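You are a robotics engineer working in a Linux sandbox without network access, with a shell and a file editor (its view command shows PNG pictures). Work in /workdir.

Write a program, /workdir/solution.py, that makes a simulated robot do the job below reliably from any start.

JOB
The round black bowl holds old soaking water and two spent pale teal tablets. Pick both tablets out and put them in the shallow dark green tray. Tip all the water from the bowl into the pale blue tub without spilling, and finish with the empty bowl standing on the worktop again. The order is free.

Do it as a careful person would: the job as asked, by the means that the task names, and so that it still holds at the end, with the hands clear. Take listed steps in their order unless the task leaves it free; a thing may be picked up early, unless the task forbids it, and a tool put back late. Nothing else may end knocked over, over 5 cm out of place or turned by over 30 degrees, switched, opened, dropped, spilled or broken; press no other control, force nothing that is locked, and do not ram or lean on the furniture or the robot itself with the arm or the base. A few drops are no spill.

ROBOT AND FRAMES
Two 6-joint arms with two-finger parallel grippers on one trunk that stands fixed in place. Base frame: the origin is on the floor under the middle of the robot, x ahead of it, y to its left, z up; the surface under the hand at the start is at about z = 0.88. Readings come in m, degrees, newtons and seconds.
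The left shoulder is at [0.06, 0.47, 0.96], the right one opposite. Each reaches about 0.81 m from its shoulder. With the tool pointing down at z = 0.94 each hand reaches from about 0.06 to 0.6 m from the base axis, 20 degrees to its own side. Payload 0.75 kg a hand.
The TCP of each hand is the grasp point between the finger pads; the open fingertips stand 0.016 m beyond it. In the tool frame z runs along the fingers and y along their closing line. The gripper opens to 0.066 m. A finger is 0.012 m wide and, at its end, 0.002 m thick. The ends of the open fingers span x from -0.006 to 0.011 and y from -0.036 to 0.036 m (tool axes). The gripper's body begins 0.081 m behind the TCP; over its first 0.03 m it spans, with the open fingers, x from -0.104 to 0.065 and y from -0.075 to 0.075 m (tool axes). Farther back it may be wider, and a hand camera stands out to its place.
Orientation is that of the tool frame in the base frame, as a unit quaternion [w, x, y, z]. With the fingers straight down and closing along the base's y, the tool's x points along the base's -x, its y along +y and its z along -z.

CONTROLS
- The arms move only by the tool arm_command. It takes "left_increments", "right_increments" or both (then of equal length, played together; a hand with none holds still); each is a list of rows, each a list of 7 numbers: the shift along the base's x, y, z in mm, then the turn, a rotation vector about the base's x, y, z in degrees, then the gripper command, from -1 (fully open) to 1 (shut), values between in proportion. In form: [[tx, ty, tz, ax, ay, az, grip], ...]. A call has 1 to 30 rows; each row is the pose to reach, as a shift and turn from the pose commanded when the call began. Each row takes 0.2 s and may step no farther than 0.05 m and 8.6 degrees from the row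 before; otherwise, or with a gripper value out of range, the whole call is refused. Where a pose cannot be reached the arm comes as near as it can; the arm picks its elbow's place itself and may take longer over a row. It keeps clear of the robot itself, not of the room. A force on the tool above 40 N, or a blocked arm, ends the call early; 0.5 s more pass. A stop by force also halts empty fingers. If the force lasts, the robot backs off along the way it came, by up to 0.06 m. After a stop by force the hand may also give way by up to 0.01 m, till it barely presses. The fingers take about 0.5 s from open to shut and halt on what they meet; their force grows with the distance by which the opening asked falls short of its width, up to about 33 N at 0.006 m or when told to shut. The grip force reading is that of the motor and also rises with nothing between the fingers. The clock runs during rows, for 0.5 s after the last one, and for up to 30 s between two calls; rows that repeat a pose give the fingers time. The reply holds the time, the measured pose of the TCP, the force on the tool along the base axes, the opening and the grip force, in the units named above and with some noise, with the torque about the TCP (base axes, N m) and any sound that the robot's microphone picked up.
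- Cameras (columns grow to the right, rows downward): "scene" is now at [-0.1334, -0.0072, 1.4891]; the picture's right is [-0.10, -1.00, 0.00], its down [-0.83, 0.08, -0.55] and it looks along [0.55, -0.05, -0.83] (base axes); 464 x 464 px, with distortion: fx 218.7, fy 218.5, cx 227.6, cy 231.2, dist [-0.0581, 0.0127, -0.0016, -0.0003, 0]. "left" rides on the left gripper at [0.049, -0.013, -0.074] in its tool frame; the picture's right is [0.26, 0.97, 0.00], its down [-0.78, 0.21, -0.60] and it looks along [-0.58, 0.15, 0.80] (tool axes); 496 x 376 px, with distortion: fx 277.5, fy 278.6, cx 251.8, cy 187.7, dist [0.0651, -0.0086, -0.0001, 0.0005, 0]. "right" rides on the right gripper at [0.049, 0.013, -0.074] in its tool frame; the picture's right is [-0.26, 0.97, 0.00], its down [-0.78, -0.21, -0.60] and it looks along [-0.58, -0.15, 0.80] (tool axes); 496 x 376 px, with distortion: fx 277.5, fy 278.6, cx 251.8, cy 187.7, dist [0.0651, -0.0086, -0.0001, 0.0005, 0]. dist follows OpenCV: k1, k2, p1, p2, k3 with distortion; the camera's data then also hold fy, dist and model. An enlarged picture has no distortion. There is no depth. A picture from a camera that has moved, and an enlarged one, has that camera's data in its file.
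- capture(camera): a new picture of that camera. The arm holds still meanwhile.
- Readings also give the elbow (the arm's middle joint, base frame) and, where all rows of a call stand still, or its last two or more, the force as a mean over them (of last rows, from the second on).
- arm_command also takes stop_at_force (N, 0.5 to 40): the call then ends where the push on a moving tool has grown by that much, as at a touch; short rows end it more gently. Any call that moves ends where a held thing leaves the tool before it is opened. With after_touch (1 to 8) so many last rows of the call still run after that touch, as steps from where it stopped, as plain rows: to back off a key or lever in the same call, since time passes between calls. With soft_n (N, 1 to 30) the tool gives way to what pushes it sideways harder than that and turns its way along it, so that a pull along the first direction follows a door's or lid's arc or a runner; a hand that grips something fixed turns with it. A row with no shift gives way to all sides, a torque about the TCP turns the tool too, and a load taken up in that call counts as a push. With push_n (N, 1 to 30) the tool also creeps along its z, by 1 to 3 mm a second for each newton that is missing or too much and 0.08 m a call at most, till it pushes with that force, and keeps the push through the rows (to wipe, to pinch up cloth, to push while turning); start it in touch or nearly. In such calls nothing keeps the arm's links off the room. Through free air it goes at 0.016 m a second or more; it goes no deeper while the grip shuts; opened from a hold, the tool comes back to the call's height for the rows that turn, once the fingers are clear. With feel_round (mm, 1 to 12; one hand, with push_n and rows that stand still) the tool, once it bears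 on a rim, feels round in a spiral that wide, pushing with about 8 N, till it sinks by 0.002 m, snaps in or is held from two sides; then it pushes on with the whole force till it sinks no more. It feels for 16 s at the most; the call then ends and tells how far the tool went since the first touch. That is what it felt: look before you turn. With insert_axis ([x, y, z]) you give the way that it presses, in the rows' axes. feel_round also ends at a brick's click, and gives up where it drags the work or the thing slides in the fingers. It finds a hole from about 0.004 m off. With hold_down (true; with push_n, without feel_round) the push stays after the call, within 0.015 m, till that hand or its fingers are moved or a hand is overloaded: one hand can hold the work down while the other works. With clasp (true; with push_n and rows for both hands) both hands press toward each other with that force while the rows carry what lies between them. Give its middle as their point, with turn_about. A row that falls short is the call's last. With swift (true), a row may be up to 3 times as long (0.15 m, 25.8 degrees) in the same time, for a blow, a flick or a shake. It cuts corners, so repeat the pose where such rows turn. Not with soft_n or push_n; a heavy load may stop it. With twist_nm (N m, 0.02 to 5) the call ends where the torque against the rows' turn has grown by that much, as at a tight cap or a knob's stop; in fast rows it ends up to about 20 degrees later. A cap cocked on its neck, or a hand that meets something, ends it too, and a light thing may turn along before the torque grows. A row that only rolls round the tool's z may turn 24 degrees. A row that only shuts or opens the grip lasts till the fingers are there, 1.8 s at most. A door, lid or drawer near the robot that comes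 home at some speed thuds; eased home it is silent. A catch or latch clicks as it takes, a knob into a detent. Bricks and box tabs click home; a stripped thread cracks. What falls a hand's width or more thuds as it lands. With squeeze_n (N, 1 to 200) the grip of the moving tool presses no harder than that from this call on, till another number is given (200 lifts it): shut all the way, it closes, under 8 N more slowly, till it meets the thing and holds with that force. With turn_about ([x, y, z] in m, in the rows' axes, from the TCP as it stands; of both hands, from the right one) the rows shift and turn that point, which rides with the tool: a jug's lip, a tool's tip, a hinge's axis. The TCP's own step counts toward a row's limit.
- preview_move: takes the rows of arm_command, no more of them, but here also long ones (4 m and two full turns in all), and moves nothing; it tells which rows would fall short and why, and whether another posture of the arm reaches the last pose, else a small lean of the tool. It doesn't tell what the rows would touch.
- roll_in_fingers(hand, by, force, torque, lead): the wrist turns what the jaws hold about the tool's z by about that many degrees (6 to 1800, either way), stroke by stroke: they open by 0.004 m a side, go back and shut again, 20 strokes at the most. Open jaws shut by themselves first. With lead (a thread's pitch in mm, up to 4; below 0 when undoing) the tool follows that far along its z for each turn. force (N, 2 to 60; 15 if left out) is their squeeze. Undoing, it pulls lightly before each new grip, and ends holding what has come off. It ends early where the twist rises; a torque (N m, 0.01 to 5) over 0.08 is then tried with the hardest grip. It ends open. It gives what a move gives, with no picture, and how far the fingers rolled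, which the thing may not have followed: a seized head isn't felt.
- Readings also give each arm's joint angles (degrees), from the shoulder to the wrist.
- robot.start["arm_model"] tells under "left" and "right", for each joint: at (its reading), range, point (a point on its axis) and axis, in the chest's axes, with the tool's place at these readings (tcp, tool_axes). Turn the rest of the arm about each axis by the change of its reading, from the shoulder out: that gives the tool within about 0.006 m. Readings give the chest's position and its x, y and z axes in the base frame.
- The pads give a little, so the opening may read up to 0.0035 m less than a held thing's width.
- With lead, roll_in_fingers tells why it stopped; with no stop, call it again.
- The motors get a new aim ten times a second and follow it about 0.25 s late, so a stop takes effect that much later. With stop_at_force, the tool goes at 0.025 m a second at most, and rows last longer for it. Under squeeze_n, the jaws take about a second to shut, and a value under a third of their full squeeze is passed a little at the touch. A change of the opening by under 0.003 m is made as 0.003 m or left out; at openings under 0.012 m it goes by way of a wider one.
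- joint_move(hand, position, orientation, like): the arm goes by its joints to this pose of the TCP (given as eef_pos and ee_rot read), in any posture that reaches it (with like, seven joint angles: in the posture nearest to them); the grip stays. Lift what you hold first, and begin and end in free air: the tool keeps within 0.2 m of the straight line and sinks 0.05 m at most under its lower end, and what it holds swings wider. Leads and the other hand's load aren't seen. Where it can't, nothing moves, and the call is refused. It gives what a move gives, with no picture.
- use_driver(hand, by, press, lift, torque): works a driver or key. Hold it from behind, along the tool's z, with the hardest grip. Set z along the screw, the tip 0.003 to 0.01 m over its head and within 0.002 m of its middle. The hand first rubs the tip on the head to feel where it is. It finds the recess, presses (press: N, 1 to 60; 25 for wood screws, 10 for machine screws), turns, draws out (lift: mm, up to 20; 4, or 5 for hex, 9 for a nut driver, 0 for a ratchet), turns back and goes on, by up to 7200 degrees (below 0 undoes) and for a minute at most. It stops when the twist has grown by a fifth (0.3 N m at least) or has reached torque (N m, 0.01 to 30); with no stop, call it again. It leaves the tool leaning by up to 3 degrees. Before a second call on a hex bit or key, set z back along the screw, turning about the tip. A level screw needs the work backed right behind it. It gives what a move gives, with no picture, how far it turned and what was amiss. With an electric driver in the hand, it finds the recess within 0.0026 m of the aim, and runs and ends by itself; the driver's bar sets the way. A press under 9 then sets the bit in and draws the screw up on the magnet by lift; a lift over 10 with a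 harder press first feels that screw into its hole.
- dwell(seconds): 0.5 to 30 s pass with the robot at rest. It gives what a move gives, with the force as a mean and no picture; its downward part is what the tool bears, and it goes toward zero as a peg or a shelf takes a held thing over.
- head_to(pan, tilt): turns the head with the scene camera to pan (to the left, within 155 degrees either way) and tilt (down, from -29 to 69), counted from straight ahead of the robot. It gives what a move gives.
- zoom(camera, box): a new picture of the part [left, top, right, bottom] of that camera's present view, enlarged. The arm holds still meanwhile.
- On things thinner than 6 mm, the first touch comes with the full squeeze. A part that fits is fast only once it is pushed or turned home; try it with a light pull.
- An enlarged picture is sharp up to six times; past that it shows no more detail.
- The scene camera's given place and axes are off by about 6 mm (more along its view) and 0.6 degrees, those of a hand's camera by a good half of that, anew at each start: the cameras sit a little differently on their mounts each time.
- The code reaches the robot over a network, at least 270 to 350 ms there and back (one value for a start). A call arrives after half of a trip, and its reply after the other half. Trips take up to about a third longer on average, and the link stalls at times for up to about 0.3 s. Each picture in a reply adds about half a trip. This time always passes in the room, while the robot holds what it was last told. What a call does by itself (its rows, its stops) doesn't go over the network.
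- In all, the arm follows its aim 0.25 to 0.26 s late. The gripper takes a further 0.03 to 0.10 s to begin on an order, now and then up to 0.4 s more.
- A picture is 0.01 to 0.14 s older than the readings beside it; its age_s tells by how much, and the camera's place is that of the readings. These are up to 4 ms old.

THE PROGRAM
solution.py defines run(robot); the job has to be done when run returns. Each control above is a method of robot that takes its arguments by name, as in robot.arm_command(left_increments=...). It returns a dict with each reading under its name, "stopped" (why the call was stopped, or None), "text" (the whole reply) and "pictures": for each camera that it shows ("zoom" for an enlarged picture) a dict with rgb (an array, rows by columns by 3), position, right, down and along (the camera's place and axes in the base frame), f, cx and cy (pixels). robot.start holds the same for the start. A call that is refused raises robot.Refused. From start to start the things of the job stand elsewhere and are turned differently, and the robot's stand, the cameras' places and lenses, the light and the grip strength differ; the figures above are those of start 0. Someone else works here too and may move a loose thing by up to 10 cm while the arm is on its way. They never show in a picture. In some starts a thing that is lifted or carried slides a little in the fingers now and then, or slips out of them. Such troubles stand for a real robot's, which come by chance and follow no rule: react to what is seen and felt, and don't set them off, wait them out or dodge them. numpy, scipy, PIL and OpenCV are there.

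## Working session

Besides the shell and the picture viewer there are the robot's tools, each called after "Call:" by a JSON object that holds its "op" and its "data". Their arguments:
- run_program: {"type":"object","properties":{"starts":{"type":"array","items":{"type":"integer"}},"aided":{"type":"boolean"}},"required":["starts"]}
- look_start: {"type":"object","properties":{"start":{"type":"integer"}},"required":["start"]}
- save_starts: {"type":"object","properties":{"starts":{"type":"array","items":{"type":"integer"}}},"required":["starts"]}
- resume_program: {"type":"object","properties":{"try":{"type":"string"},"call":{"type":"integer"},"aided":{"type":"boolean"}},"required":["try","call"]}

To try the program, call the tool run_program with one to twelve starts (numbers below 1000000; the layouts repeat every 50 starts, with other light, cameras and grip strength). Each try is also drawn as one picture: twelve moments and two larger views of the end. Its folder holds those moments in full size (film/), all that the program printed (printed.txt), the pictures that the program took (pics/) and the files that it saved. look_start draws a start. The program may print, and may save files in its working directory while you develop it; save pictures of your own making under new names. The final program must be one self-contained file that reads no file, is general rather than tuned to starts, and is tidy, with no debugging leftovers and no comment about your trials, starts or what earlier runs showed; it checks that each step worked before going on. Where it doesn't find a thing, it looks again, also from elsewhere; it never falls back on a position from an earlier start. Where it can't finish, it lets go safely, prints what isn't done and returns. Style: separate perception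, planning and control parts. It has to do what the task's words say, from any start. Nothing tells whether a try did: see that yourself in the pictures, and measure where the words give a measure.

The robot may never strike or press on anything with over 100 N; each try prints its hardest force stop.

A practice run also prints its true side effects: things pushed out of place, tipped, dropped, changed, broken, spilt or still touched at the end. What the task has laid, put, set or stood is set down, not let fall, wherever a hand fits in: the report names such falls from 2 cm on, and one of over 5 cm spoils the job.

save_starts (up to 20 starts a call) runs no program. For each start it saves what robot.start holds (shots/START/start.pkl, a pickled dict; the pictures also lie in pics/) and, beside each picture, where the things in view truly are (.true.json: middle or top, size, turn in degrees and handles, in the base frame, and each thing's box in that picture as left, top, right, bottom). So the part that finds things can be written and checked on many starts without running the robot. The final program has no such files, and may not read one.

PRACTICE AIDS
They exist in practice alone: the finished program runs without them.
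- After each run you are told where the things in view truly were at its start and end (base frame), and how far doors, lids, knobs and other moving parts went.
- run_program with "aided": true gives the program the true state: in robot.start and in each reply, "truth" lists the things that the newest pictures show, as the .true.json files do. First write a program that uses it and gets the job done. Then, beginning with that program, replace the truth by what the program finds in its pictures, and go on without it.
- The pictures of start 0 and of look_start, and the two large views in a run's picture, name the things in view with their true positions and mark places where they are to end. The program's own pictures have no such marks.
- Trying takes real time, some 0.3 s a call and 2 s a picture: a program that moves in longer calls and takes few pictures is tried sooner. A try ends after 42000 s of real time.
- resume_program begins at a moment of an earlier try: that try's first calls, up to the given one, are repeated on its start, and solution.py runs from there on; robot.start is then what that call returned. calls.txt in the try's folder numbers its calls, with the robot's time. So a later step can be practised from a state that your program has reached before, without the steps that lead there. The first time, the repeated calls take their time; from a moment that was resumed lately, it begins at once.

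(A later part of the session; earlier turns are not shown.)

```bash
cd /workdir/dev; sed -n 1,420p p3_control.py
```

```text
# ------------------------------------------------------------------------------------- control

HEAD_POSES = ((0, 47), (12, 42), (-12, 52))
PINCHES = [(side, lean) for side in (1, -1) for lean in range(-30, 31, 10)]
TABLET_SQUEEZE, FULL_SQUEEZE = 12, 200
RIM_STEPS = (0.013, 0.0097, 0.0064, 0.0031, 0.0)    # the fingers shut on the rim by steps: a jerk makes water splash
SETTLING_TIME = 15      # seconds in which stirred water comes to rest
SURE = 0.85             # the support with which a fit is trusted on its own
NUDGE = 0.008           # a vessel that seems to have moved less than this stands where it stood
MOST_SETBACKS = 10


class Arm:
    """One arm, driven in true poses: the error of its readings is learnt from the looks of its camera."""

    def __init__(self, robot, hand):
        self.robot, self.hand = robot, hand
        self.reach, self.calibration = Reach(hand), Calibration(hand)
        self.take(robot.start)
        self.grip, self.parked = -1.0, False
        self.nominal = self.reading.inverse() @ View(robot.start["pictures"][hand]).pose
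        self.mount, self.mount_support = self.nominal, 0.0

    def take(self, reply):
        self.reading, self.gap = read_pose(reply, self.hand), reply[self.hand + "_finger_gap"]
        self.upward_force = reply[self.hand + "_force"][2]

    @property
    def pose(self):
        return self.calibration.true(self.reading)

    @property
    def tip(self):
        return self.pose.apply(TIP)

    @property
    def parts(self):
        forearm = self.reach.forearm(self.pose)[[0, -1], None] + np.stack(combinations(*[(-0.03, 0.03)] * 3), -1)
        return [self.pose.apply(HAND_BODY), self.pose.apply(both_fingers(self.gap, 0.07)), forearm.reshape(-1, 3)]

    def send(self, poses, **options):
        """Plays one row for each pose, counted from where the hand is."""
        rows = [[*(goal.position - self.reading.position) * 1000, *turn_between(self.reading.axes, goal.axes), self.grip]
                for goal in map(self.calibration.as_read, poses)]
        reply = self.robot.arm_command(**{self.hand + "_increments": rows}, **options)
        self.take(reply)
        self.parked = False
        if reply["stopped"]:
            raise Trouble(f"the {self.hand} arm was stopped: {reply['stopped']}")

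    def follow(self, waypoints, step=0.025, step_angle=5.0, batch=20):
        """Moves through waypoints in rows of at most step and step_angle, and aims anew after each batch of rows."""
        poses = [self.reach.pulled_in(pose) for start, end in zip([self.pose, *waypoints], waypoints)
                 for pose in glide(start, end, step, step_angle)]
        for first in range(0, len(poses), batch):
            rows = glide(self.pose, poses[first], 1.3 * step, 1.3 * step_angle) + poses[first + 1:first + batch]
            if len(rows) >= 30:
                raise Trouble(f"the {self.hand} arm does not follow its path")
            self.send(rows + rows[-1:])

    def go(self, goal, tolerance=0.006, **pace):
        """Moves to a goal, and corrects for the give of the joints."""
        goal = self.reach.pulled_in(goal)
        for _ in range(4):
            self.follow([goal], **pace)
            if np.linalg.norm(goal.position - self.pose.position) < tolerance:
                break

    def rise(self, level, way=UP):
        """Draws back along a way until the fingertips are at a level."""
        if self.tip[2] < level - 0.006:
            self.go(self.pose.moved(way / way[2] * (level - self.tip[2])), step=0.012)

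    def travel(self, goal):
        """Goes to a goal with the fingertips above all vessels."""
        level = RIM_LEVEL + 0.035
        self.rise(level)
        goal = goal.moved(max(level - goal.apply(TIP)[2], 0) * UP)
        self.follow(self.reach.route(self.pose, goal, 0.025), step=0.03, step_angle=5.5)

    def lower(self, goal, way=UP, beyond=0.0):
        """Steps down the line through a goal till it is beyond it or bears on something; tells the height left."""
        friction = None
        height = self.pose.position[2] - goal.position[2]
        for _ in range(int(height / 0.005) + 14):
            if height < 0.001 - beyond:
                break
            step = float(np.clip(0.4 * height, 0.003, 0.008))
            self.follow([goal.moved(way / way[2] * (height - step))])
            before, height = height, self.pose.position[2] - goal.position[2]
            if before - height > 0.35 * step:
                friction = max(friction or 5.0, self.upward_force)
            elif self.upward_force > (friction + 2.5 if friction else 15.0):
                break
        return height

    def set_gap(self, gap, **options):
        self.grip = 1 - 2 * gap / FULL_GAP
        self.send([self.pose] * 4, **options)

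    def wait(self, seconds):
        self.take(self.robot.dwell(seconds=seconds))

    def look(self, worktop):
        """A view from the hand camera. Where it shows enough of the worktop, it corrects the hand's pose."""
        view = View(self.robot.capture(camera=self.hand)["pictures"][self.hand])
        self.reading = view.pose @ self.nominal.inverse()
        view = view.seen_from(self.pose @ self.mount)
        located = worktop.locate(view)
        if located is not None:
            view = located
            if self.gap > FULL_GAP - 0.001:
                mount, support = calibrate_mount(view, self.nominal, self.gap)
                if support > max(self.mount_support + 0.02, 0.4):
                    self.mount, self.mount_support = mount, support
            self.calibration.learn(self.reading, view.pose, self.mount)
            self.reach.shoulder = SHOULDERS[self.hand] + self.calibration.offsets[6:]
        in_the_way = [finger_points(self.gap, side, (0, 0.06)) for side in (-1, 1)]
        if self.grip == 1:
            in_the_way.append(SHAPES["tablet"] * [1.4, 1.4, 1] + TIP - TABLET_HEIGHT * UP)
        return view.balance(worktop.bare).blinded([self.pose.apply(body) for body in in_the_way])

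    def park(self):
        if not self.parked:
            self.rise(RIM_LEVEL + 0.035)
            self.grip = -1.0
            self.travel(Pose(np.array([0.3, SHOULDERS[self.hand][1], 1.16]), DOWN))
            self.parked = True


class Head:
    """The scene camera."""

    def __init__(self, robot):
        self.robot, self.offset, self.bare, self.wide = robot, np.zeros(3), MIDDLE, None

    def corrected(self, picture):
        view = View(picture)
        return view.seen_from(view.pose.moved(view.pose.axes @ self.offset)).balance(self.bare)

    def overview(self, pan, tilt):
        self.robot.head_to(pan=pan, tilt=tilt)
        self.wide = self.corrected(self.robot.capture(camera="scene")["pictures"]["scene"])
        return self.wide

    def close_up(self, point, spread):
        """An enlarged picture around a point; spread is half its width over its distance."""
        half = spread * self.wide.lens[0, 0]
        middle = np.clip(self.wide.project(point), half, np.array(self.wide.rgb.shape[1::-1]) - half)
        box = [int(value) for value in (*middle - half, *middle + half)]
        return self.corrected(self.robot.zoom(camera="scene", box=box)["pictures"]["zoom"])

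    def work_area(self):
        return self.close_up(np.array([0.45, 0.02, WORKTOP]), 0.45)


class Job:
    """The steps of the job. After a setback it puts down what it holds, looks afresh and goes on."""

    def __init__(self, robot):
        self.robot, self.head = robot, Head(robot)
        self.arms = [Arm(robot, hand) for hand in HANDS]
        self.worktop = self.scene = None
        self.tiles, self.releases = [], []  # close-ups of the worktop; where things left a hand out of turn
        self.carrier = self.hold = None     # the arm that carries something; its pose on the bowl if it is that
        self.tablets_placed = self.poured = self.bowl_stands = False
        self.setbacks = self.vain_searches = 0

    @property
    def left_to_do(self):
        steps = {"putting both tablets in the tray": self.tablets_placed, "emptying the bowl into the tub": self.poured,
                 "standing the empty bowl on the worktop": self.bowl_stands}
        return [step for step, done in steps.items() if not done]

    def do(self):
        while self.left_to_do and self.setbacks < MOST_SETBACKS:
            try:
                self.let_go()
                self.survey()
                self.move_tablets()
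                if not self.poured:
                    self.empty_bowl()
                self.check_result()
            except (Trouble, self.robot.Refused) as trouble:
                print("Setback:", trouble)
                self.setbacks += 1
        try:
            self.let_go()
        except (Trouble, self.robot.Refused) as trouble:
            print("Could not clear the hands:", trouble)
        print("Not done: " + "; ".join(self.left_to_do) if self.left_to_do else "Done.")

    # Looking

    def survey(self):
        """Finds the vessels and maps the worktop, with the hands parked."""
        vessels = dict.fromkeys(VESSELS)
        for pan, tilt in np.roll(HEAD_POSES, -(self.setbacks // 3), 0).tolist():
            wide = self.head.overview(pan, tilt)
            bowl = find_vessel(wide, "bowl")
            if bowl is not None:
                self.head.offset = self.head.offset + range_error(self.head.close_up(bowl.foot + 0.03 * UP, 0.15), bowl)
                view = self.head.work_area()
                vessels = {name: find_vessel(view, name) or find_vessel(wide, name) for name in VESSELS}
                if all(vessels.values()):
                    break
        else:
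            raise Trouble("could not find the " + " or the ".join(name for name in VESSELS if not vessels[name]))
        self.tiles = [self.head.close_up(np.array([0.45, y, WORKTOP]), 0.27) for y in (0, 0.3, -0.3)]
        self.worktop = WorktopMap(self.tiles)
        self.head.bare = self.worktop.bare
        self.scene = Scene(vessels, self.worktop)

    def use(self, arm):
        """Readies an arm: the other one is parked, and its camera has seen its fingers over bare worktop."""
        for other in self.arms:
            if other is not arm:
                other.park()
        spots = self.scene.free_spots(0.04)
        for x, share in ((0.38, 0.55), (0.42, 0.3), (0.36, 0.75)):
            if not arm.mount_support:
                self.aim(arm, min(spots, key=lambda spot: np.linalg.norm(spot[:2] - [x, share * arm.reach.shoulder[1]])))
                arm.look(self.worktop)
        if not arm.mount_support:
            raise Trouble(f"the {arm.hand} camera does not make out the worktop")
        return arm

    @property
    def distance(self):
        """From how far a hand camera looks; it varies after setbacks."""
        return (0.2, 0.24, 0.18)[self.setbacks % 3]

    def aim(self, arm, target, near=None):
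        """Points the camera of an open hand at a target."""
        pose = plan_look(arm.reach, arm.mount, target, self.distance, near).pose
        if pose is None:
            raise Trouble(f"the {arm.hand} camera cannot be brought near enough")
        arm.rise(RIM_LEVEL + 0.035)
        arm.grip = -1.0
        arm.travel(pose)

    def observe(self, arm, name):
        """Looks with a hand at a vessel, if one is named, and at the tablets; tells how far the vessel has moved."""
        view, known = arm.look(self.worktop), self.scene.vessels.get(name)
        if known is not None:
            vessel = find_vessel(view, name, known)
            if vessel is not None and (vessel.support > SURE or known.distance(vessel.foot) < NUDGE):
                self.scene.update(vessel)
            elif not self.anything_moved() and has_left(view, known):
                raise Trouble(f"the {name} is not where it was")
        self.scene.note_tablets(name, self.tablets_seen(view, name))
        return 0.0 if known is None else known.distance(self.scene.vessels[name].foot)

    def tablets_seen(self, view, name, least_support=0.6):
        """The tablets that a view shows in a vessel or, with no name, on the worktop, where they need more support."""
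        if name is None:
            view = view.blinded([vessel.points for vessel in self.scene.vessels.values()])
            found = find_tablets(view, ndimage.binary_dilation(self.scene.free, iterations=5) & NEAR, WORKTOP)
            found = [tablet for tablet in found if tablet.support > least_support]
        else:
            found = find_tablets(view, self.scene.vessels[name].outside_by(COARSE.at(WORKTOP)) < -0.01, WORKTOP + FLOOR)
        return [tablet for tablet in found if self.scene.holder(tablet.foot) == name]

    def inspect(self, place):
        """Looks from above into the vessel at a place, or at the worktop there, with the hand that can do it best."""
        name = self.scene.holder(place)

        def target():
            return np.r_[place[:2], WORKTOP + 0.015] if name is None else self.scene.vessels[name].middle

        def fitness(arm):
            return (plan_look(arm.reach, arm.mount, target(), self.distance).score
                    - 20 * np.linalg.norm(target() - arm.reach.shoulder) - 10 * arm.parked)

        arm = max(self.arms, key=fitness)
        for _ in range(3 if np.isfinite(fitness(arm)) else 0):
            self.aim(self.use(arm), target())
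            if self.observe(arm, name) < 0.03:
                break

    def anything_moved(self):
        """Follows the vessels with the scene camera, past the arms and what they carry."""
        parts = [part for arm in self.arms for part in arm.parts]
        if self.hold is not None:
            parts.append(self.carried_bowl.apply(SHAPES["bowl"]))
        view, moved = self.head.work_area().blinded(parts), False
        for name, known in list(self.scene.vessels.items()):
            if name == "bowl" and self.hold is not None:
                continue
            vessel = find_vessel(view, name, known)
            if vessel is not None and vessel.support > SURE:
                moved |= self.scene.update(vessel) > NUDGE
            elif has_left(view, known) and (vessel is None or known.distance(vessel.foot) > NUDGE):
                raise Trouble(f"the {name} is not where it was")
        return moved

    # The tablets

    def likely_places(self):
        """Where tablets may lie, the likeliest first; last come the spots that the vessels hide from the scene camera."""
        vessels = self.scene.vessels
        yield from self.releases[-1:]
        yield vessels["bowl"].foot
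        for tile in self.tiles:
            yield from (tablet.foot for tablet in self.tablets_seen(tile, None, 0.5))
        yield from (vessels[name].foot for name in BOX_SIZES)
        for vessel in list(vessels.values()):
            yield vessel.foot + 0.09 * unit((vessel.foot - self.worktop.eye) * [1, 1, 0])

    def find_all_tablets(self):
        self.scene.tablets = self.tablets_seen(self.head.close_up(self.scene.vessels["tray"].foot, 0.15), "tray")
        for place in self.likely_places():
            if len(self.scene.tablets) >= 2:
                break
            self.inspect(place)

    def move_tablets(self):
        """Takes to the tray all tablets that can be found and reached."""
        self.find_all_tablets()
        if len(self.scene.tablets) < 2 and self.vain_searches < 3:
            self.vain_searches += 1
            raise Trouble("a tablet is nowhere to be seen")
        for _ in range(8):
            waiting = [tablet for tablet in self.scene.tablets if self.scene.holder(tablet.foot) != "tray"]
            options = [(arm, tablet, plan_pick(self.scene, arm.reach, tablet)) for arm in self.arms for tablet in waiting]
            options = [(arm, tablet, pick) for arm, tablet, pick in options if pick.pose is not None
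                       and plan_place(self.scene, arm.reach, tray_spots(self.scene), pick.pose).pose is not None]
            if options:
                arm, tablet, pick = max(options, key=lambda option: option[2].score + 0.002 * (not option[0].parked))
                if self.pick_tablet(self.use(arm), tablet, pick.pose):
                    self.place_tablet(arm)
            elif any(self.scene.vessels["bowl"].outside_by(tablet.foot) < 0.03 for tablet in waiting):
                self.bring_bowl_nearer("tray")
                self.inspect(self.scene.vessels["bowl"].foot)
            else:
                self.tablets_placed = len(self.scene.tablets_in("tray")) >= 2
                return
        raise Trouble("the tablets did not get into the tray")

    def sight_tablet(self, arm, tablet, slack):
        """The tablet as a hand sees it now, or None if it is no longer within slack of its place."""
        place = tablet.foot.copy()
        self.observe(arm, self.scene.holder(place))
        return next((tablet for tablet in self.scene.tablets if tablet.distance(place) < slack), None)

    def pick_tablet(self, arm, tablet, grasp):
        """Takes a tablet; False if it has moved so far that the grasp must be planned again."""
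        self.aim(arm, tablet.foot + 0.025 * UP, grasp.axes)
        tablet = self.sight_tablet(arm, tablet, 0.012)
        grasp = tablet and plan_pick(self.scene, arm.reach, tablet, grasp.axes).pose
        if grasp is None:
            return False
        arm.set_gap(TABLET_GAP)
        arm.follow([tips_at(grasp, RIM_LEVEL + 0.015)], step=0.012)
        aimed = tablet.foot.copy()
        tablet = self.sight_tablet(arm, tablet, 0.006)
        if tablet is None:
            return False
        grasp, way = grasp.moved(tablet.foot - aimed), -grasp.axes[:, 2]
        if arm.lower(grasp, way, beyond=0.002) > 0.004:
            arm.rise(RIM_LEVEL + 0.02, way)
            raise Trouble("the fingers did not get down to the tablet")
        arm.set_gap(0.0, squeeze_n=TABLET_SQUEEZE)
        if not 0.004 < arm.gap < 0.028:
            arm.set_gap(TABLET_GAP)
            arm.rise(RIM_LEVEL + 0.02, way)
            raise Trouble("the fingers missed the tablet")
        self.carrier = arm
        self.scene.tablets.remove(tablet)
        arm.rise(RIM_LEVEL + 0.01, way)
        return True

    def carry_tablet(self, spots, grasp):
        """Takes the held tablet low over the best of some spots; gives the pose in which to let it go."""
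        arm = self.carrier
        place = plan_place(self.scene, arm.reach, spots, grasp).pose
        if place is None:
            raise Trouble("there is no place within reach for the tablet")
        arm.follow(tablet_route(self.scene, arm.reach, arm.pose, place), step=0.012, batch=2)
        return place

    def place_tablet(self, arm):
        grasp = arm.pose
        for _ in range(4):
            place = self.carry_tablet(tray_spots(self.scene), grasp)
            moved = self.observe(arm, "tray")
            if moved < NUDGE and self.scene.tablet_clearance(place.apply(holding_points(0.01))) > 0:
                break
        else:
            raise Trouble("the tray does not stay in one place")
        before = len(self.scene.tablets_in("tray"))
        self.set_tablet_down(arm, place)
        self.aim(arm, self.scene.vessels["tray"].foot, place.axes)
        self.observe(arm, "tray")
        if len(self.scene.tablets_in("tray")) <= before:
            raise Trouble("the tablet does not show in the tray")

    def set_tablet_down(self, arm, place):
        if arm.gap < 0.004:
            raise Trouble("the tablet has left the fingers")
        if arm.lower(place) > 0.015:
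            raise Trouble("something is in the way of the tablet")
        arm.set_gap(TABLET_GAP + 0.003)
        self.carrier = None

    # The bowl

    def plan_hold(self, purpose):
        """The arm, hold and bowl pose that suit taking the bowl to the pose that purpose(reach, hold) chooses."""
        spot, options = self.scene.vessels["bowl"].foot[None], []
        for arm, (side, lean) in itertools.product(self.arms, PINCHES):
            hold = pinch(side, lean)
            goal = purpose(arm.reach, hold)
            taking = goal.pose and plan_standing(self.scene, arm.reach, hold, spot, towards=bearing(goal.pose.axes[:, 0]))
            if taking and taking.pose and can_carry(arm.reach, hold, taking.pose, goal.pose):
                options.append((taking.score + goal.score - 0.0003 * abs(lean), arm, hold, taking.pose))
        return max(options, key=lambda option: option[0], default=[None])[1:]
```

```bash
cd /workdir/dev; sed -n 420,600p p3_control.py; cat dev_log.py
```

```text
    def take_bowl(self, purpose):
        """Pinches the bowl's rim and lifts it; gives its pose before that, or None if no hold suits the purpose."""
        for _ in range(4):
            plan = self.plan_hold(purpose)
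            if not plan:
                return None
            arm, hold, bowl = plan
            self.aim(self.use(arm), bowl.position + 0.03 * UP, (bowl @ hold).axes)
            moved = self.observe(arm, "bowl")
            bowl = plan_standing(self.scene, arm.reach, hold, self.scene.vessels["bowl"].foot[None],
                                 towards=bearing(bowl.axes[:, 0]), turns=np.arange(-20, 21, 5)).pose
            if moved < 0.03 and bowl is not None:
                arm.set_gap(RIM_GAP)
                arm.travel(bowl @ hold)
                arm.follow([(bowl @ hold).moved((PINCH_DEPTH + 0.02) * UP)], step=0.012)
                arm.look(self.worktop)
                if not self.anything_moved():
                    break
        else:
            raise Trouble("the bowl does not stay in one place")
        if arm.lower(bowl @ hold) > 0.006:
            raise Trouble("the fingers did not get over the bowl's rim")
        self.carrier, self.hold = arm, hold
        for gap in RIM_STEPS:
            arm.set_gap(gap, squeeze_n=FULL_SQUEEZE)
        arm.wait(SETTLING_TIME)
        self.check_hold()
        return bowl

    @property
    def carried_bowl(self):
        return self.carrier.pose @ self.hold.inverse()

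    def check_hold(self):
        if self.carrier.gap < 0.0003:
            raise Trouble("the bowl is not in the fingers")

    def right_bowl(self):
        """Brings the carried bowl upright if it is tipped; gives its bearing."""
        if self.carried_bowl.axes[2, 2] < 0.985:
            self.carrier.follow(righting_route(self.carrier.reach, self.hold, self.carried_bowl), step=0.015, batch=6)
        return bearing(self.carried_bowl.axes[:, 0])

    def carry_bowl(self, bowl):
        """Lifts the upright bowl to carrying height and takes it over a pose."""
        route = bowl_route(self.carrier.reach, self.hold, self.carried_bowl, bowl)
        self.carrier.go(route[0], step=0.012)
        self.check_hold()
        self.carrier.follow(route, step=0.018, batch=4)
        self.check_hold()

    def free_stand(self, reach, hold, wanted, slack=0.0, towards=0.0):
        """A free place for the bowl within slack of a wanted point, or else as near to it as can be."""
        spots = self.scene.free_spots(BOWL_RADIUS + 0.014, ["bowl"])[::5]
        cost = (np.maximum(np.linalg.norm((spots - wanted)[:, :2], axis=1) - slack, 0)
                + 0.1 * self.scene.vessels["bowl"].distance(spots))
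        nearest = np.argsort(cost)[:300]
        return plan_standing(self.scene, reach, hold, spots[nearest], cost[nearest], towards, np.arange(-180, 180, 30))

    def stand_bowl(self, bowl=None, wanted=None, slack=0.0):
        """Sets the carried bowl down in a given pose or, without one or if it is taken, on a free place."""
        arm, hold = self.carrier, self.hold
        wanted = self.scene.vessels["bowl"].foot if wanted is None else wanted
        for _ in range(3):
            towards = self.right_bowl()
            bowl = bowl or self.free_stand(arm.reach, hold, wanted, slack, towards).pose
            if bowl is None:
                break
            self.carry_bowl(bowl)
            with contextlib.suppress(Trouble):      # a vessel that is out of sight must not keep the bowl in the air
                self.anything_moved()
            if all(self.scene.vessels[name].outside_by(bowl.position) > BOWL_RADIUS + 0.004 for name in BOX_SIZES):
                arm.follow([(bowl @ hold).moved(0.04 * UP)], step=0.01)
                if arm.lower(bowl @ hold, beyond=0.012) < 0.022:
                    for gap in (*RIM_STEPS[2::-1], RIM_GAP):
                        arm.set_gap(gap)
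                    self.carrier = self.hold = None
                    self.scene.update(Thing("bowl", bowl.position))
                    arm.rise(RIM_LEVEL + 0.035)
                    return
                self.scene.free &= Thing("bowl", bowl.position).outside_by(COARSE.xy) > 0
            bowl = None
        raise Trouble("there is no free place for the bowl")

    def bring_bowl_nearer(self, name):
        """Moves the bowl well within reach of the arm that serves a vessel best."""
        wanted = min(SHOULDERS.values(), key=self.scene.vessels[name].distance)
        slack = 0.45 if name == "tray" else 0.6
        if self.take_bowl(lambda reach, hold: self.free_stand(reach, hold, wanted, slack)) is None:
            raise Trouble("the bowl is out of reach")
        arm = self.carrier
        self.stand_bowl(wanted=wanted, slack=slack)
        arm.park()
        self.anything_moved()

    def empty_bowl(self):
        def start_of_pour(reach, hold):
            pour = plan_pour(self.scene, reach, hold)
            return Choice(pour.pose and pour.pose[0], pour.score)

        for _ in range(3):
            stand = self.take_bowl(start_of_pour)
            if stand is not None:
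                break
            self.bring_bowl_nearer("tub")
        else:
            raise Trouble("no hand can take the bowl to the tub")
        self.pour(self.carrier)
        self.stand_bowl(stand)

    def pour(self, arm):
        """Tips the bowl a little, checks the tub once more, and then tips it past level in a smooth sweep."""
        for _ in range(4):
            bowls = plan_pour(self.scene, arm.reach, self.hold, self.right_bowl()).pose
            if bowls is None or not can_carry(arm.reach, self.hold, self.carried_bowl, bowls[0]):
                raise Trouble("the tub is out of reach")
            tools = bowls @ self.hold
            self.carry_bowl(bowls[0])
            arm.follow(tools[:READY + 1], step=0.01, step_angle=3.1, batch=3)
            arm.look(self.worktop)
            arm.go(tools[READY], step=0.01)
            if not self.anything_moved():
                arm.go(tools[READY + 1], tolerance=0.004, step=0.005)
                if not self.anything_moved():
                    break
        else:
            raise Trouble("the tub does not stay in one place")
        arm.follow(tools[READY + 2:READY + 5], step_angle=3.5, batch=1)
        self.check_hold()
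        arm.follow(tools[READY + 6::2], step_angle=6.5, batch=7)
        arm.wait(3)
        self.poured = True

    # The end

    def check_result(self):
        """Looks at everything afresh, with the hands parked."""
        for arm in self.arms:
            arm.park()
        self.anything_moved()
        view = self.head.close_up(self.scene.vessels["bowl"].foot + 0.03 * UP, 0.15)
        bowl = find_vessel(view, "bowl", self.scene.vessels["bowl"])
        if bowl is None:
            raise Trouble("the bowl does not stand where it was set down")
        self.find_all_tablets()
        self.tablets_placed = len(self.scene.tablets_in("tray")) >= 2
        self.poured = self.bowl_stands = not holds_water(view, bowl)
        if self.left_to_do:
            raise Trouble("the last look does not bear out " + self.left_to_do[0])

    def let_go(self):
        """Sets down whatever is carried, and parks both hands."""
        arm = self.carrier
        if arm and self.hold is not None and arm.gap >= 0.0003:
            self.stand_bowl()
        elif arm and self.hold is None and arm.gap > 0.004:
            spots = self.scene.free_spots(0.05)[::20]
            cost = (np.linalg.norm(spots[:, :2] - [0.36, 0.55 * arm.reach.shoulder[1]], axis=1)
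                    + (self.scene.vessels["tray"].distance(spots) < 0.2))
            self.set_tablet_down(arm, self.carry_tablet(spots[np.argsort(cost)[:60]], arm.pose))
        elif arm:
            arm.set_gap(RIM_GAP)
        if arm:
            self.releases.append(arm.tip)
        self.carrier = self.hold = None
        for arm in self.arms:
            arm.park()


def run(robot):
    Job(robot).do()


import pickle
class Logged:
    def __init__(s,r): s.r=r; s.start=r.start; s.Refused=r.Refused; s.log=[]; s.notes=[]
    def __getattr__(s,n):
        def f(**k):
            o=getattr(s.r,n)(**k); s.log.append((n,k,o)); return o
        return f
def _fmt(x):
    if isinstance(x,Thing): return '%s(%.4f %.4f y%.0f s%.2f)'%(x.name,*x.foot[:2],x.yaw,x.support)
    if isinstance(x,(list,tuple)): return '['+' '.join(map(_fmt,x))+']'
    if isinstance(x,Pose): return 'P%s yaw%.0f lean%.0f'%(x.position.round(4),bearing(-x.axes[:,0]),lean_of(x)) if x.position.ndim==1 else 'Poses'
    if isinstance(x,(float,np.ndarray)): return str(np.round(x,4))
    return type(x).__name__ if isinstance(x,(View,Arm)) else str(x)
def note(*a): LOG.notes.append((len(LOG.log),' '.join(map(_fmt,a))))
def _wrap(owner,name,after):
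    g=globals(); f=g[name] if owner is None else getattr(owner,name)
    def w(*a,**k):
        try: r=f(*a,**k)
        except Trouble as e: note(name,'TROUBLE',str(e)[:150]); raise
        note(name,*after(r,*a)); return r
    if owner is None: g[name]=w
    else: setattr(owner,name,w)
_wrap(None,'find_vessel',lambda r,v,n,*a:[n,r])
_wrap(None,'find_tablets',lambda r,*a:[r])
_wrap(None,'has_left',lambda r,v,t:[t.name,bool(r)])
_wrap(None,'holds_water',lambda r,*a:[bool(r)])
_wrap(WorktopMap,'locate',lambda r,*a:[r is not None])
_wrap(None,'range_error',lambda r,*a:[r])
_wrap(Arm,'look',lambda r,s,*a:[s.hand,(s.calibration.error(s.reading)*[[1000],[1]]).ravel().round(1),'off',(s.calibration.offsets*np.r_[[1]*6,[1000]*3]).round(1),'rest',(s.calibration.unexplained*np.r_[[1000]*3,1,1,1]).round(1),'mount',((s.mount.position-s.nominal.position)*1000).round(1),float(s.mount_support)])
_wrap(Arm,'lower',lambda r,s,g,*a:[s.hand,'miss',((s.pose.position-g.position)*1000).round(1),'F',s.upward_force,g,'margin',float(s.reach.margin(g))])
_wrap(Arm,'set_gap',lambda r,s,g:[s.hand,g,'->',s.gap])
for _n in ('pick_tablet','place_tablet','take_bowl','stand_bowl','pour','check_result','survey','move_tablets','bring_bowl_nearer','anything_moved'): _wrap(Job,_n,lambda r,*a:[r])
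_run=run
_wait=Arm.wait
def _w(s,t):
    def z():
        box=[k['box'] for n,k,o in LOG.log if n=='zoom'][0]; w=View([o for n,k,o in LOG.log if n=='capture' and k['camera']=='scene'][-1]['pictures']['scene'])
        m=w.project(s.pose.position-.01*UP); LOG.zoom(camera='scene',box=[int(v) for v in (*m-39,*m+39)])
    if t>10 and WATCH: z()
    _wait(s,t)
    if t>10 and WATCH: z()
WATCH=True
Arm.wait=_w
MOST_SETBACKS=6
def run(robot):
    global LOG
    LOG=Logged(robot)
    try: _run(LOG)
    finally:
        if 'replay' not in vars(type(robot)): pickle.dump(dict(start=robot.start,log=LOG.log,notes=LOG.notes),open('log.pkl','wb'))
```

```bash
cd /workdir/dev; cat p2_planning.py
```

```text
# ------------------------------------------------------------------------------------ planning

SHOULDERS = {"left": np.array([0.06, 0.47, 0.96]), "right": np.array([0.06, -0.47, 0.96])}
UPPER_ARM, FOREARM, HAND_LENGTH, STRETCH = 0.306, 0.3, 0.2, 0.588
DOWN = np.diag([-1.0, 1.0, -1.0])
TABLET_GAP, RIM_GAP = 0.032, 0.026      # how wide the fingers open for a grasp
PINCH_DEPTH = 0.024                     # how far the fingertips reach below the bowl's rim
RIM_LEVEL = WORKTOP + BOWL_HEIGHT
CARRY_LEVEL = WORKTOP + 0.075           # the underside of a carried bowl passes over tray and tub
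SKIM_LEVEL = WORKTOP + 0.04             # a tablet is carried low, so that it has not far to fall
TAPER = np.degrees(np.arctan2(BOWL_RADIUS - BOWL_FOOT_RADIUS, BOWL_HEIGHT))
TILTS = np.arange(0.0, 103.0, 3.0)
READY = 10                              # index of a tilt at which no water runs yet
FLOWING = (TILTS > 55) & (TILTS < 90)
LIP = np.array([BOWL_RADIUS, 0, BOWL_HEIGHT])
BOWL_SKIN = np.linspace(*np.split(SHAPES["bowl"], 2), 5).reshape(-1, 3)
HAND_BODY = np.vstack([np.stack(combinations(*block), -1) for block in (
    ((-0.03, 0.03), (-0.08, -0.04, 0, 0.04, 0.08), (-0.081, -0.115)),       # rail
    ((0.067,), (-0.026, 0, 0.026), (-0.079, -0.105)),                       # camera
    ((-0.11, -0.07), (-0.03, 0.03), (-0.1, -0.17)),                         # bracket
    ((-0.04, 0.04), (-0.04, 0.04), (-0.15, -0.2, -0.24)))])                 # wrist


def tool_axes(yaw, lean=0.0, bank=0.0):
    """Fingers that close across the heading yaw, tipped from straight down towards it by lean."""
    return turn(UP, yaw) @ turn(LEFT, -np.asarray(lean)) @ turn(AHEAD, bank) @ DOWN


def lean_of(pose):
    return np.degrees(np.arcsin(-pose.axes[2, 0]))


def both_fingers(gap, spacing):
    return np.vstack([finger_points(gap, side, np.arange(0, 0.08, spacing)) for side in (-1, 1)])


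def swing(start, end):
    """Rotation vector, in degrees, of the shortest turn from one direction to another."""
    return unit(np.cross(start, end)) * np.degrees(np.arccos(np.clip(start @ end, -1, 1)))


def glide(start, end, step, step_angle):
    """Poses from start to end in even steps."""
    shift, rotation = end.position - start.position, turn_between(start.axes, end.axes)
    count = np.ceil(max(np.linalg.norm(shift) / step, np.linalg.norm(rotation) / step_angle, 1))
    return [start.moved(share * shift, share * rotation) for share in np.arange(1, count + 1) / count]


def cheapest_path(cost, start):
    """Cells of a table of costs, whose columns wrap round, from a column of the first row to the last row's first."""
    moves = np.array([(1, 0), (1, 1), (1, -1), (0, 1), (0, -1)])
    to_go = np.full((len(cost) + 1, cost.shape[1]), np.inf)
    to_go[-2, 0] = 0
    for _ in range(sum(cost.shape)):
        options = np.array([np.roll(to_go, -move, (0, 1))[:-1] + np.hypot(*move) * cost for move in moves])
        to_go[:-1] = np.minimum(to_go[:-1], options.min(0))
    cells = [(0, start)]
    while to_go[cells[-1]] > 0:
        cells.append(tuple((cells[-1] + moves[options[:, cells[-1][0], cells[-1][1]].argmin()]) % to_go.shape))
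    return tuple(np.transpose(cells))


class Reach:
    """What an arm can reach, reckoned from its build."""

    def __init__(self, hand):
        self.shoulder = SHOULDERS[hand]

    def span(self, poses):
        """The wrist's place, counted from the shoulder."""
        return poses.position - HAND_LENGTH * poses.axes[..., 2] - self.shoulder

    def elbow(self, span):
        """The elbow's place, counted from the shoulder."""
        length = np.linalg.norm(span, axis=-1, keepdims=True)
        along = (length ** 2 + UPPER_ARM ** 2 - FOREARM ** 2) / (2 * length)
        upward = np.cross(unit(span), unit(np.cross(UP, span)))
        return unit(span) * along + upward * np.sqrt(np.maximum(UPPER_ARM ** 2 - along ** 2, 0))

    def forearm(self, poses):
        """Points along the middle of the forearm."""
        span = self.span(poses)
        return self.shoulder + np.linspace(self.elbow(span), span, 8, axis=-2)

    def joint_axes(self, poses):
        """The axes about which shoulder and elbow bend, the forearm swivels and the wrist bends."""
        span = self.span(poses)
        forearm = unit(span - self.elbow(span))
        return unit(np.cross(UP, span)), forearm, unit(np.cross(forearm, poses.axes[..., 2]))

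    def margin(self, poses):
        """How far, roughly in metres, the arm stays from its limits and from a straight wrist."""
        def angle(sine, cosine):
            return np.degrees(np.arctan2(sine.sum(-1), cosine.sum(-1)))

        x, y, z = np.moveaxis(poses.axes, -1, 0)
        span, (side, forearm, hinge) = self.span(poses), self.joint_axes(poses)
        length, bend = np.linalg.norm(span, axis=-1), angle(np.cross(forearm, z) * hinge, forearm * z)
        swivel, roll = angle(z * side, z * np.cross(side, forearm)), angle(-x * hinge, y * hinge)
        degrees = np.min([bend - 20, 120 - bend, 150 - np.abs(swivel), 166 - np.abs(roll)], 0)
        return np.min([STRETCH - length, length - 0.2, self.elbow(span)[..., 2] - 0.06, 0.002 * degrees], 0)

    def pulled_in(self, poses, stretch=STRETCH + 0.001):
        """Poses, drawn level towards the shoulder where they would stretch the arm too far."""
        span = self.span(poses)
        level = span * [1, 1, 0]
        excess = np.linalg.norm(level, axis=-1) - np.sqrt(stretch ** 2 - span[..., 2] ** 2)
        return poses.moved(-unit(level) * np.maximum(excess, 0)[..., None])

    def route(self, start, end, step, pivot=TIP, lift=None):
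        """Poses by which a pivot in the tool frame goes straight from start to end, raised by lift(poses).

        The hand turns about the vertical when, and whichever way round, its joints allow.
        """
        def values(pose):
            yaw = bearing(turn(swing(pose.axes[:, 2], -UP), 1) @ -pose.axes[:, 0])
            return yaw, np.r_[pose.apply(pivot), turn_between(DOWN, turn(UP, -yaw) @ pose.axes)]

        (first_yaw, first), (last_yaw, last) = values(start), values(end)
        count = max(np.linalg.norm((last - first)[:3]) / step, np.linalg.norm((last - first)[3:]) / 3)
        blend = np.linspace(first, last, int(count) + 2)[:, None]
        axes = turn(UP, last_yaw + np.arange(0, 360, 4)) @ turn(blend[..., 3:], 1) @ DOWN
        poses = Pose(blend[..., :3] - axes @ pivot, axes)
        height = lift(poses) if lift else np.zeros(axes.shape[:2])
        poses = self.pulled_in(poses.moved(height[..., None] * UP))
        cost = 1 + 30 * height + np.exp(np.minimum(-self.margin(poses) / 0.0025, 12))
        return poses[cheapest_path(cost, round((first_yaw - last_yaw) / 4) % 90)]


class Calibration:
    """The error of an arm's readings: offsets of its six joints and of the map, fitted to its camera's looks."""

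    LIKELY_OFFSETS = np.array([2, 2, 2, 5, 3, 4, 0.01, 0.01, 0.003])
    NOISE = np.array([0.002, 0.002, 0.002, 0.4, 0.4, 0.4])

    def __init__(self, hand):
        self.reach, self.looks = Reach(hand), []
        self.offsets, self.unexplained = np.zeros(9), np.zeros(6)

    def effects(self, reading):
        """How each offset shifts and turns the tool."""
        span, (side, forearm, hinge) = self.reach.span(reading), self.reach.joint_axes(reading)
        axes = np.array([UP, side, side, forearm, hinge, reading.axes[:, 2]])
        joints = self.reach.shoulder + np.array([0 * span, 0 * span, self.reach.elbow(span), span, span, span])
        return np.c_[np.c_[np.radians(np.cross(axes, reading.position - joints)), axes].T, np.eye(6, 3)]

    def learn(self, reading, camera, mount):
        self.looks.append((reading, camera))
        pairs = [(read, seen @ mount.inverse()) for read, seen in self.looks]
        errors = [np.r_[true.position - read.position, turn_between(read.axes, true.axes)] for read, true in pairs]
        design = np.vstack([self.effects(read) / self.NOISE[:, None] for read, _ in pairs])
        self.offsets = np.linalg.solve(design.T @ design + np.diag(self.LIKELY_OFFSETS ** -2),
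                                       design.T @ (errors / self.NOISE).ravel())
        self.unexplained = errors[-1] - self.effects(reading) @ self.offsets

    def error(self, reading):
        return (self.effects(reading) @ self.offsets + self.unexplained).reshape(2, 3)

    def true(self, reading):
        return reading.moved(*self.error(reading))

    def as_read(self, pose):
        reading = pose
        for _ in range(3):
            reading = pose.moved(*-self.error(reading))
        return reading


class Scene:
    """Where the things stand, and the room that they leave for a hand."""

    def __init__(self, vessels, worktop):
        self.vessels, self.worktop, self.tablets, self.accounted = vessels, worktop, [], []
        self.account_for(vessels.values())

    def account_for(self, things):
        """Leaves some things that stand on the map out of the clutter."""
        self.accounted += things
        self.free = self.worktop.free(self.accounted)
        self.clutter = self.worktop.clutter_heights(self.free)

    def holder(self, point):
        """The name of the vessel that a point lies in or over, if any."""
        return next((name for name, vessel in self.vessels.items() if vessel.outside_by(point) < -0.005), None)

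    def tablets_in(self, name):
        return [tablet for tablet in self.tablets if self.holder(tablet.foot) == name]

    def note_tablets(self, name, found):
        """Takes over the tablets found in a vessel; those known there that were not seen keep their places."""
        unseen = self.tablets_in(name)
        for tablet in found[:len(unseen)]:
            unseen.remove(min(unseen, key=lambda known: known.distance(tablet.foot)))
        self.tablets = [tablet for tablet in self.tablets if self.holder(tablet.foot) != name] + found + unseen
        if name is None:
            self.account_for(found)

    def update(self, vessel):
        """Notes a vessel's new place, to which its tablets go along; tells how far it has moved."""
        shift = vessel.foot - self.vessels[vessel.name].foot
        for tablet in self.tablets_in(vessel.name):
            tablet.foot = tablet.foot + shift
        self.vessels[vessel.name] = vessel
        return np.linalg.norm(shift)

    def clearance(self, points, within=None, ignoring=()):
        """The least gap between each set of points and the things, from inside the vessel named within."""
        height, clutter = points[..., 2] - WORKTOP, COARSE.lookup(self.clutter, points)
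        gaps = np.where(clutter > 0, height - clutter, 1.0)
        for name, vessel in self.vessels.items():
            if name not in ignoring:
                over, beside = height - vessel.height, vessel.outside_by(points)
                if name == within:
                    beside = -beside - 2 * WALL + np.minimum(over, 0) * np.tan(np.radians(TAPER))
                gaps = np.minimum(gaps, np.maximum(beside, over))
        return gaps.min(-1)

    def lift_over(self, points, gap=0.012):
        """How far each set of points has to rise to pass over the things."""
        clutter = COARSE.lookup(self.clutter, points)
        heights = [vessel.height + gap - 2 * np.maximum(vessel.outside_by(points) - gap, 0) for vessel in self.vessels.values()]
        return np.maximum((WORKTOP + np.max([clutter, *heights], 0) - points[..., 2]).max(-1), 0)

    def body_clearance(self, poses, ignoring=()):
        points = poses.apply(HAND_BODY)
        return np.minimum(self.clearance(points, ignoring=ignoring), points[..., 2].min(-1) - WORKTOP)

    def tablet_clearance(self, points, but=None):
        gaps = [np.maximum(tablet.outside_by(points), points[..., 2] - tablet.foot[2] - TABLET_HEIGHT).min(-1)
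                for tablet in self.tablets if tablet is not but]
        return np.min([np.ones(points.shape[:-2])] + gaps, 0)

    def hidden_share(self, name, points):
        """How much of a vessel's rim each set of points, taken as balls, hides from the scene camera."""
        rim = self.worktop.covered(self.vessels[name].points[-24::2])
        gaps = np.linalg.norm(self.worktop.covered(points)[..., None, :] - rim, axis=-1)
        return (gaps.min(-2) < 0.04).mean(-1)

    def free_spots(self, radius, ignoring=()):
        """Spots of the worktop that are bare for a radius around."""
        spots = COARSE.at(WORKTOP)[ndimage.distance_transform_edt(self.free) * COARSE.step > radius + 0.012]
        gaps = [vessel.outside_by(spots) for name, vessel in self.vessels.items() if name not in ignoring]
        return spots[np.min(gaps + [tablet.outside_by(spots) - 0.03 for tablet in self.tablets_in(None)], 0) > radius]


@dataclass
class Choice:
    """The best of some candidate poses, if there is any."""
    pose: Pose = None
    score: float = -np.inf

    @classmethod
    def among(cls, poses, scores, allowed):
        if not np.any(allowed):
            return cls()
        index = np.argmax(np.where(allowed, scores, -np.inf))
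        return cls(poses[index], scores[index])


def tips_at(poses, level):
    """The poses straight along the fingers at which their tips are at a level."""
    return poses.backed(((level - (poses.position + poses.axes @ TIP)[..., 2]) / -poses.axes[..., 2, 2])[..., None])


def plan_look(reach, mount, target, distance, near=None):
    """A pose from which the hand camera looks down at a target, optionally with axes near given ones."""
    yaw, lean = combinations(np.arange(-160, 161, 10), np.arange(-20, 56, 5))
    axes = tool_axes(bearing(target - reach.shoulder) + yaw, lean)
    sight = unit(TIP + [0, 0, 0.045] - mount.position)
    poses = Pose(target - axes @ (mount.position + distance * sight), axes)
    lowest = poses.apply(both_fingers(FULL_GAP, 0.07))[..., 2].min(-1)
    poses = poses.moved(np.maximum(RIM_LEVEL + 0.035 - lowest, 0)[..., None] * UP)
    cost = np.abs(lean + 10) + 0.1 * np.abs(yaw)
    if near is not None:
        cost = Rotation.from_matrix(axes @ near.T).magnitude() + np.radians(1.2 * np.maximum(lean, 0))
    return Choice.among(poses, -cost, reach.margin(poses) > 0.005)


def plan_pick(scene, reach, tablet, near=None):
    """A grasp of a tablet whose fingers fit past the walls around it, optionally with axes near given ones."""
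    if near is None:
        axes = tool_axes(*combinations(np.arange(0, 360, 10), np.arange(-28, 41, 4), np.arange(-8, 9, 4)))
    else:
        axes = turn(np.stack(combinations(*[np.arange(-6, 7, 2)] * 2, np.arange(-12, 13, 4)), -1), 1) @ near
    grasps = tip_pose(tablet.foot + 0.002 * (UP + axes[..., 2]), axes)
    margin = np.minimum(reach.margin(grasps), reach.margin(tips_at(grasps, RIM_LEVEL + 0.012)))
    grasps, margin = grasps[margin > 0], margin[margin > 0]
    points = grasps.apply(both_fingers(TABLET_GAP, 0.005))
    room = np.min([scene.clearance(points, scene.holder(tablet.foot)), scene.tablet_clearance(points, but=tablet),
                   scene.body_clearance(grasps) - 0.01], 0)
    bank, slant, facing_robot = np.abs(grasps.axes[:, 2, 1]), 1 + grasps.axes[:, 2, 2], grasps.axes[:, 0, 0]
    scores = (np.minimum(room, 0.008) + 0.08 * np.minimum(margin, 0.03)
              - 0.02 * bank - 0.01 * slant - 0.001 * np.maximum(facing_robot, 0))
    return Choice.among(grasps, scores, room > (-0.001 if near is None else -0.003))


def holding_points(spacing):
    """Points of a held tablet and of the fingers on it."""
    return np.r_[both_fingers(TABLET_GAP + 0.004, spacing), ring(TABLET_RADIUS, TIP[2], 8)]


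def plan_place(scene, reach, spots, grasp):
    """Where, among spots in order of preference, and how the tablet taken with a grasp is let go."""
    index, yaw, lean = combinations(np.arange(len(spots)), np.arange(0, 360, 15), np.arange(-15, 51, 5))
    tipping, turning = np.abs(lean - lean_of(grasp)), np.abs(wrap(yaw - bearing(-grasp.axes[:, 0])))
    poses = tip_pose(spots[index] + np.outer(0.003 + 0.008 * np.sin(np.radians(tipping)), UP), tool_axes(yaw, lean))
    margin = np.minimum(reach.margin(poses), reach.margin(poses.moved(0.05 * UP)))
    cost = 0.000002 * tipping ** 2 + 0.00002 * turning + 0.002 * index / len(spots)
    poses, cost, margin = (values[margin > 0] for values in (poses, cost, margin))
    points = poses.apply(holding_points(0.01))
    room = np.min([scene.clearance(points, scene.holder(spots[0])), scene.tablet_clearance(points) + 0.006,
                   scene.body_clearance(poses)], 0)
    return Choice.among(poses, np.minimum(room, 0.018) + 0.2 * np.minimum(margin, 0.025) - cost, room > -0.03)


def tablet_route(scene, reach, start, end):
    """Poses by which a held tablet skims over the things to above a pose."""
    points = np.r_[holding_points(0.015), HAND_BODY]
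    start, end = [pose.moved((SKIM_LEVEL - pose.apply(TIP)[2]) * UP) for pose in (start, end)]
    return reach.route(start, end, 0.008, lift=lambda poses: scene.lift_over(poses.apply(points)))


def tray_spots(scene):
    """Spots on the tray's floor that are clear of the tablets there, from the middle outward."""
    offsets = np.stack(combinations(*[np.arange(-0.028, 0.029, 0.007)] * 2, [FLOOR]), -1)
    spots = scene.vessels["tray"].pose.apply(offsets[np.argsort(np.linalg.norm(offsets, axis=1))])
    gaps = np.min([np.ones(len(spots))] + [tablet.distance(spots) for tablet in scene.tablets_in("tray")], 0)
    return spots[gaps >= min(0.034, gaps.max())]


def pinch(side, lean):
    """The tool's pose, in the bowl's frame, for a pinch of the rim at bearing 0.

    side is 1 or -1 for the two ways round; lean tips the fingers along the rim.
    """
    axes = turn(LEFT, TAPER) @ tool_axes(-90.0 * side, lean)
    radius = BOWL_RADIUS - 1.5 * WALL - 0.5 * PINCH_DEPTH * np.tan(np.radians(TAPER))
    middle = np.array([radius, 0, BOWL_HEIGHT - 0.5 * PINCH_DEPTH])
    return tip_pose(middle + axes[:, 2] * 0.5 * PINCH_DEPTH / -axes[2, 2], axes)


def plan_standing(scene, reach, hold, spots, cost=0.0, towards=0.0, turns=np.arange(-180, 180, 10)):
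    """The pose of the bowl, standing on one of some spots, in which a hand with a hold has most room.

    Its bearing differs from towards by one of some turns, and rather by a small one.
    """
    index, angle = combinations(np.arange(len(spots)), turns)
    bowls = Pose(spots[index], turn(UP, towards + angle))
    tools = bowls @ hold
    margin = np.minimum(reach.margin(tools), reach.margin(tools.moved((PINCH_DEPTH + 0.012) * UP)))
    room = np.minimum(scene.body_clearance(tools, ["bowl"]),
                      scene.clearance(tools.apply(both_fingers(RIM_GAP, 0.02)), ignoring=["bowl"]) + 0.01)
    cost = np.broadcast_to(cost, len(spots))[index] + 0.00005 * np.abs(angle)
    return Choice.among(bowls, np.minimum(room, 0.025) + np.minimum(margin, 0.025) - cost, (room > 0.014) & (margin > 0))


def bowl_route(reach, hold, start, end):
    """Tool poses by which the bowl goes upright, at carrying height, from above one pose to above another."""
    start, end = [bowl.moved((CARRY_LEVEL - bowl.position[2]) * UP) @ hold for bowl in (start, end)]
    return reach.route(start, end, 0.012, pivot=hold.inverse().position)


def can_carry(reach, hold, start, end):
    return reach.margin(bowl_route(reach, hold, start, end)).min() > -0.004


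@functools.cache
def tipping_paths():
    """For each way to pour, the bowl's poses in the tub's frame as it tips with its lip as low as fits."""
    tub, towards = Thing("tub", np.zeros(3)), np.arange(0, 360, 15)[:, None, None]
    axes = turn(UP, towards) @ turn(LEFT, TILTS)
    spouts = np.arange(0, 0.041, 0.004)[:, None, None] * heading(towards)
    positions = spouts - axes @ LIP
    points = Pose(positions, axes).apply(BOWL_SKIN)
    dip = np.clip(2 * (-tub.outside_by(points) - 0.012), 0, tub.height - FLOOR) * (TILTS > TILTS[READY])[:, None]
    heights = (tub.height + 0.012 + 0.012 * (TILTS <= TILTS[READY])[:, None] - dip - points[..., 2]).max(-1)
    heights = np.maximum(heights, tub.height - 0.01)
    cost = heights[..., FLOWING].mean(-1) + (tub.outside_by(spouts[:, :, 0]) > -0.042)
    best = np.arange(len(cost)), cost.argmin(1)
    return Pose(positions[best] + heights[best][..., None] * UP, axes[:, 0])


def tipped_tools(reach, hold, bowls, tilts):
    """Tool poses for a tipped bowl. While it is nearly upright it keeps near the shoulder, which eases the wrist."""
    return reach.pulled_in(bowls @ hold, np.interp(tilts, TILTS[[0, READY - 1, READY]], [0.52, 0.575, 1.0]))


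def plan_pour(scene, reach, hold, towards=None):
    """The bowl's poses as it tips over the tub, with its lip low and the tub in the scene camera's sight.

    If the bowl has a bearing already, given as towards, pours that start near it are preferred.
    """
    paths = scene.vessels["tub"].pose @ tipping_paths()
    index, lip = combinations(np.arange(len(paths.position)), np.arange(75, 286, 15))
    bowls = Pose(paths.position[index], paths.axes[index] @ turn(UP, -lip[:, None]))
    bowls = tipped_tools(reach, hold, bowls, TILTS) @ hold.inverse()
    within_reach = reach.margin(bowls @ hold).min(-1) > 0
    bowls, lips = bowls[within_reach], paths.apply(LIP[None])[index[within_reach], :, 0]
    hand = (bowls @ hold).apply(np.r_[HAND_BODY, both_fingers(0, 0.035)])
    room = np.min([scene.clearance(hand, ignoring=["bowl"]), hand[..., 2].min(-1) - WORKTOP - 0.005,
                   scene.clearance(bowls.apply(SHAPES["bowl"][::4]), ignoring=["bowl", "tub"]) + 0.015], 0)
    extra = np.maximum(0.024 - room, 0)
    bowls = bowls.moved(extra[..., None] * UP)
    margin = reach.margin(bowls @ hold).min(-1)
    fall = (lips[..., 2] + extra)[:, FLOWING].mean(-1) - WORKTOP - FLOOR
    ready = bowls[:, READY]
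    hidden = scene.hidden_share("tub", np.hstack([ready.apply(0.6 * SHAPES["bowl"][::8]), (ready @ hold).apply(HAND_BODY),
                                                  reach.forearm(ready @ hold)]))
    turning = 0 if towards is None else np.abs(wrap(bearing(bowls.axes[:, 0, :, 0]) - towards))
    scores = np.minimum(margin, 0.03) - 3 * fall - 0.3 * extra.max(-1) - 0.06 * hidden ** 2 - 0.00003 * turning
    return Choice.among(bowls, scores, (margin > 0) & (fall < 0.05))


def righting_route(reach, hold, bowl):
    """Tool poses by which a tipped bowl comes upright about the lowest point of its rim, at carrying height."""
    rim = ring(BOWL_RADIUS, BOWL_HEIGHT)
    lip, back, shares = rim[bowl.apply(rim)[:, 2].argmin()], swing(bowl.axes[:, 2], UP), np.linspace(0.1, 1, 10)
    axes = turn(back, shares) @ bowl.axes
    bowls = Pose(bowl.apply(lip) - axes @ lip, axes)
    bowls = bowls.moved(np.maximum(CARRY_LEVEL - bowls.apply(SHAPES["bowl"])[..., 2].min(-1), 0)[:, None] * UP)
    return tipped_tools(reach, hold, bowls, np.linalg.norm(back) * (1 - shares))
```

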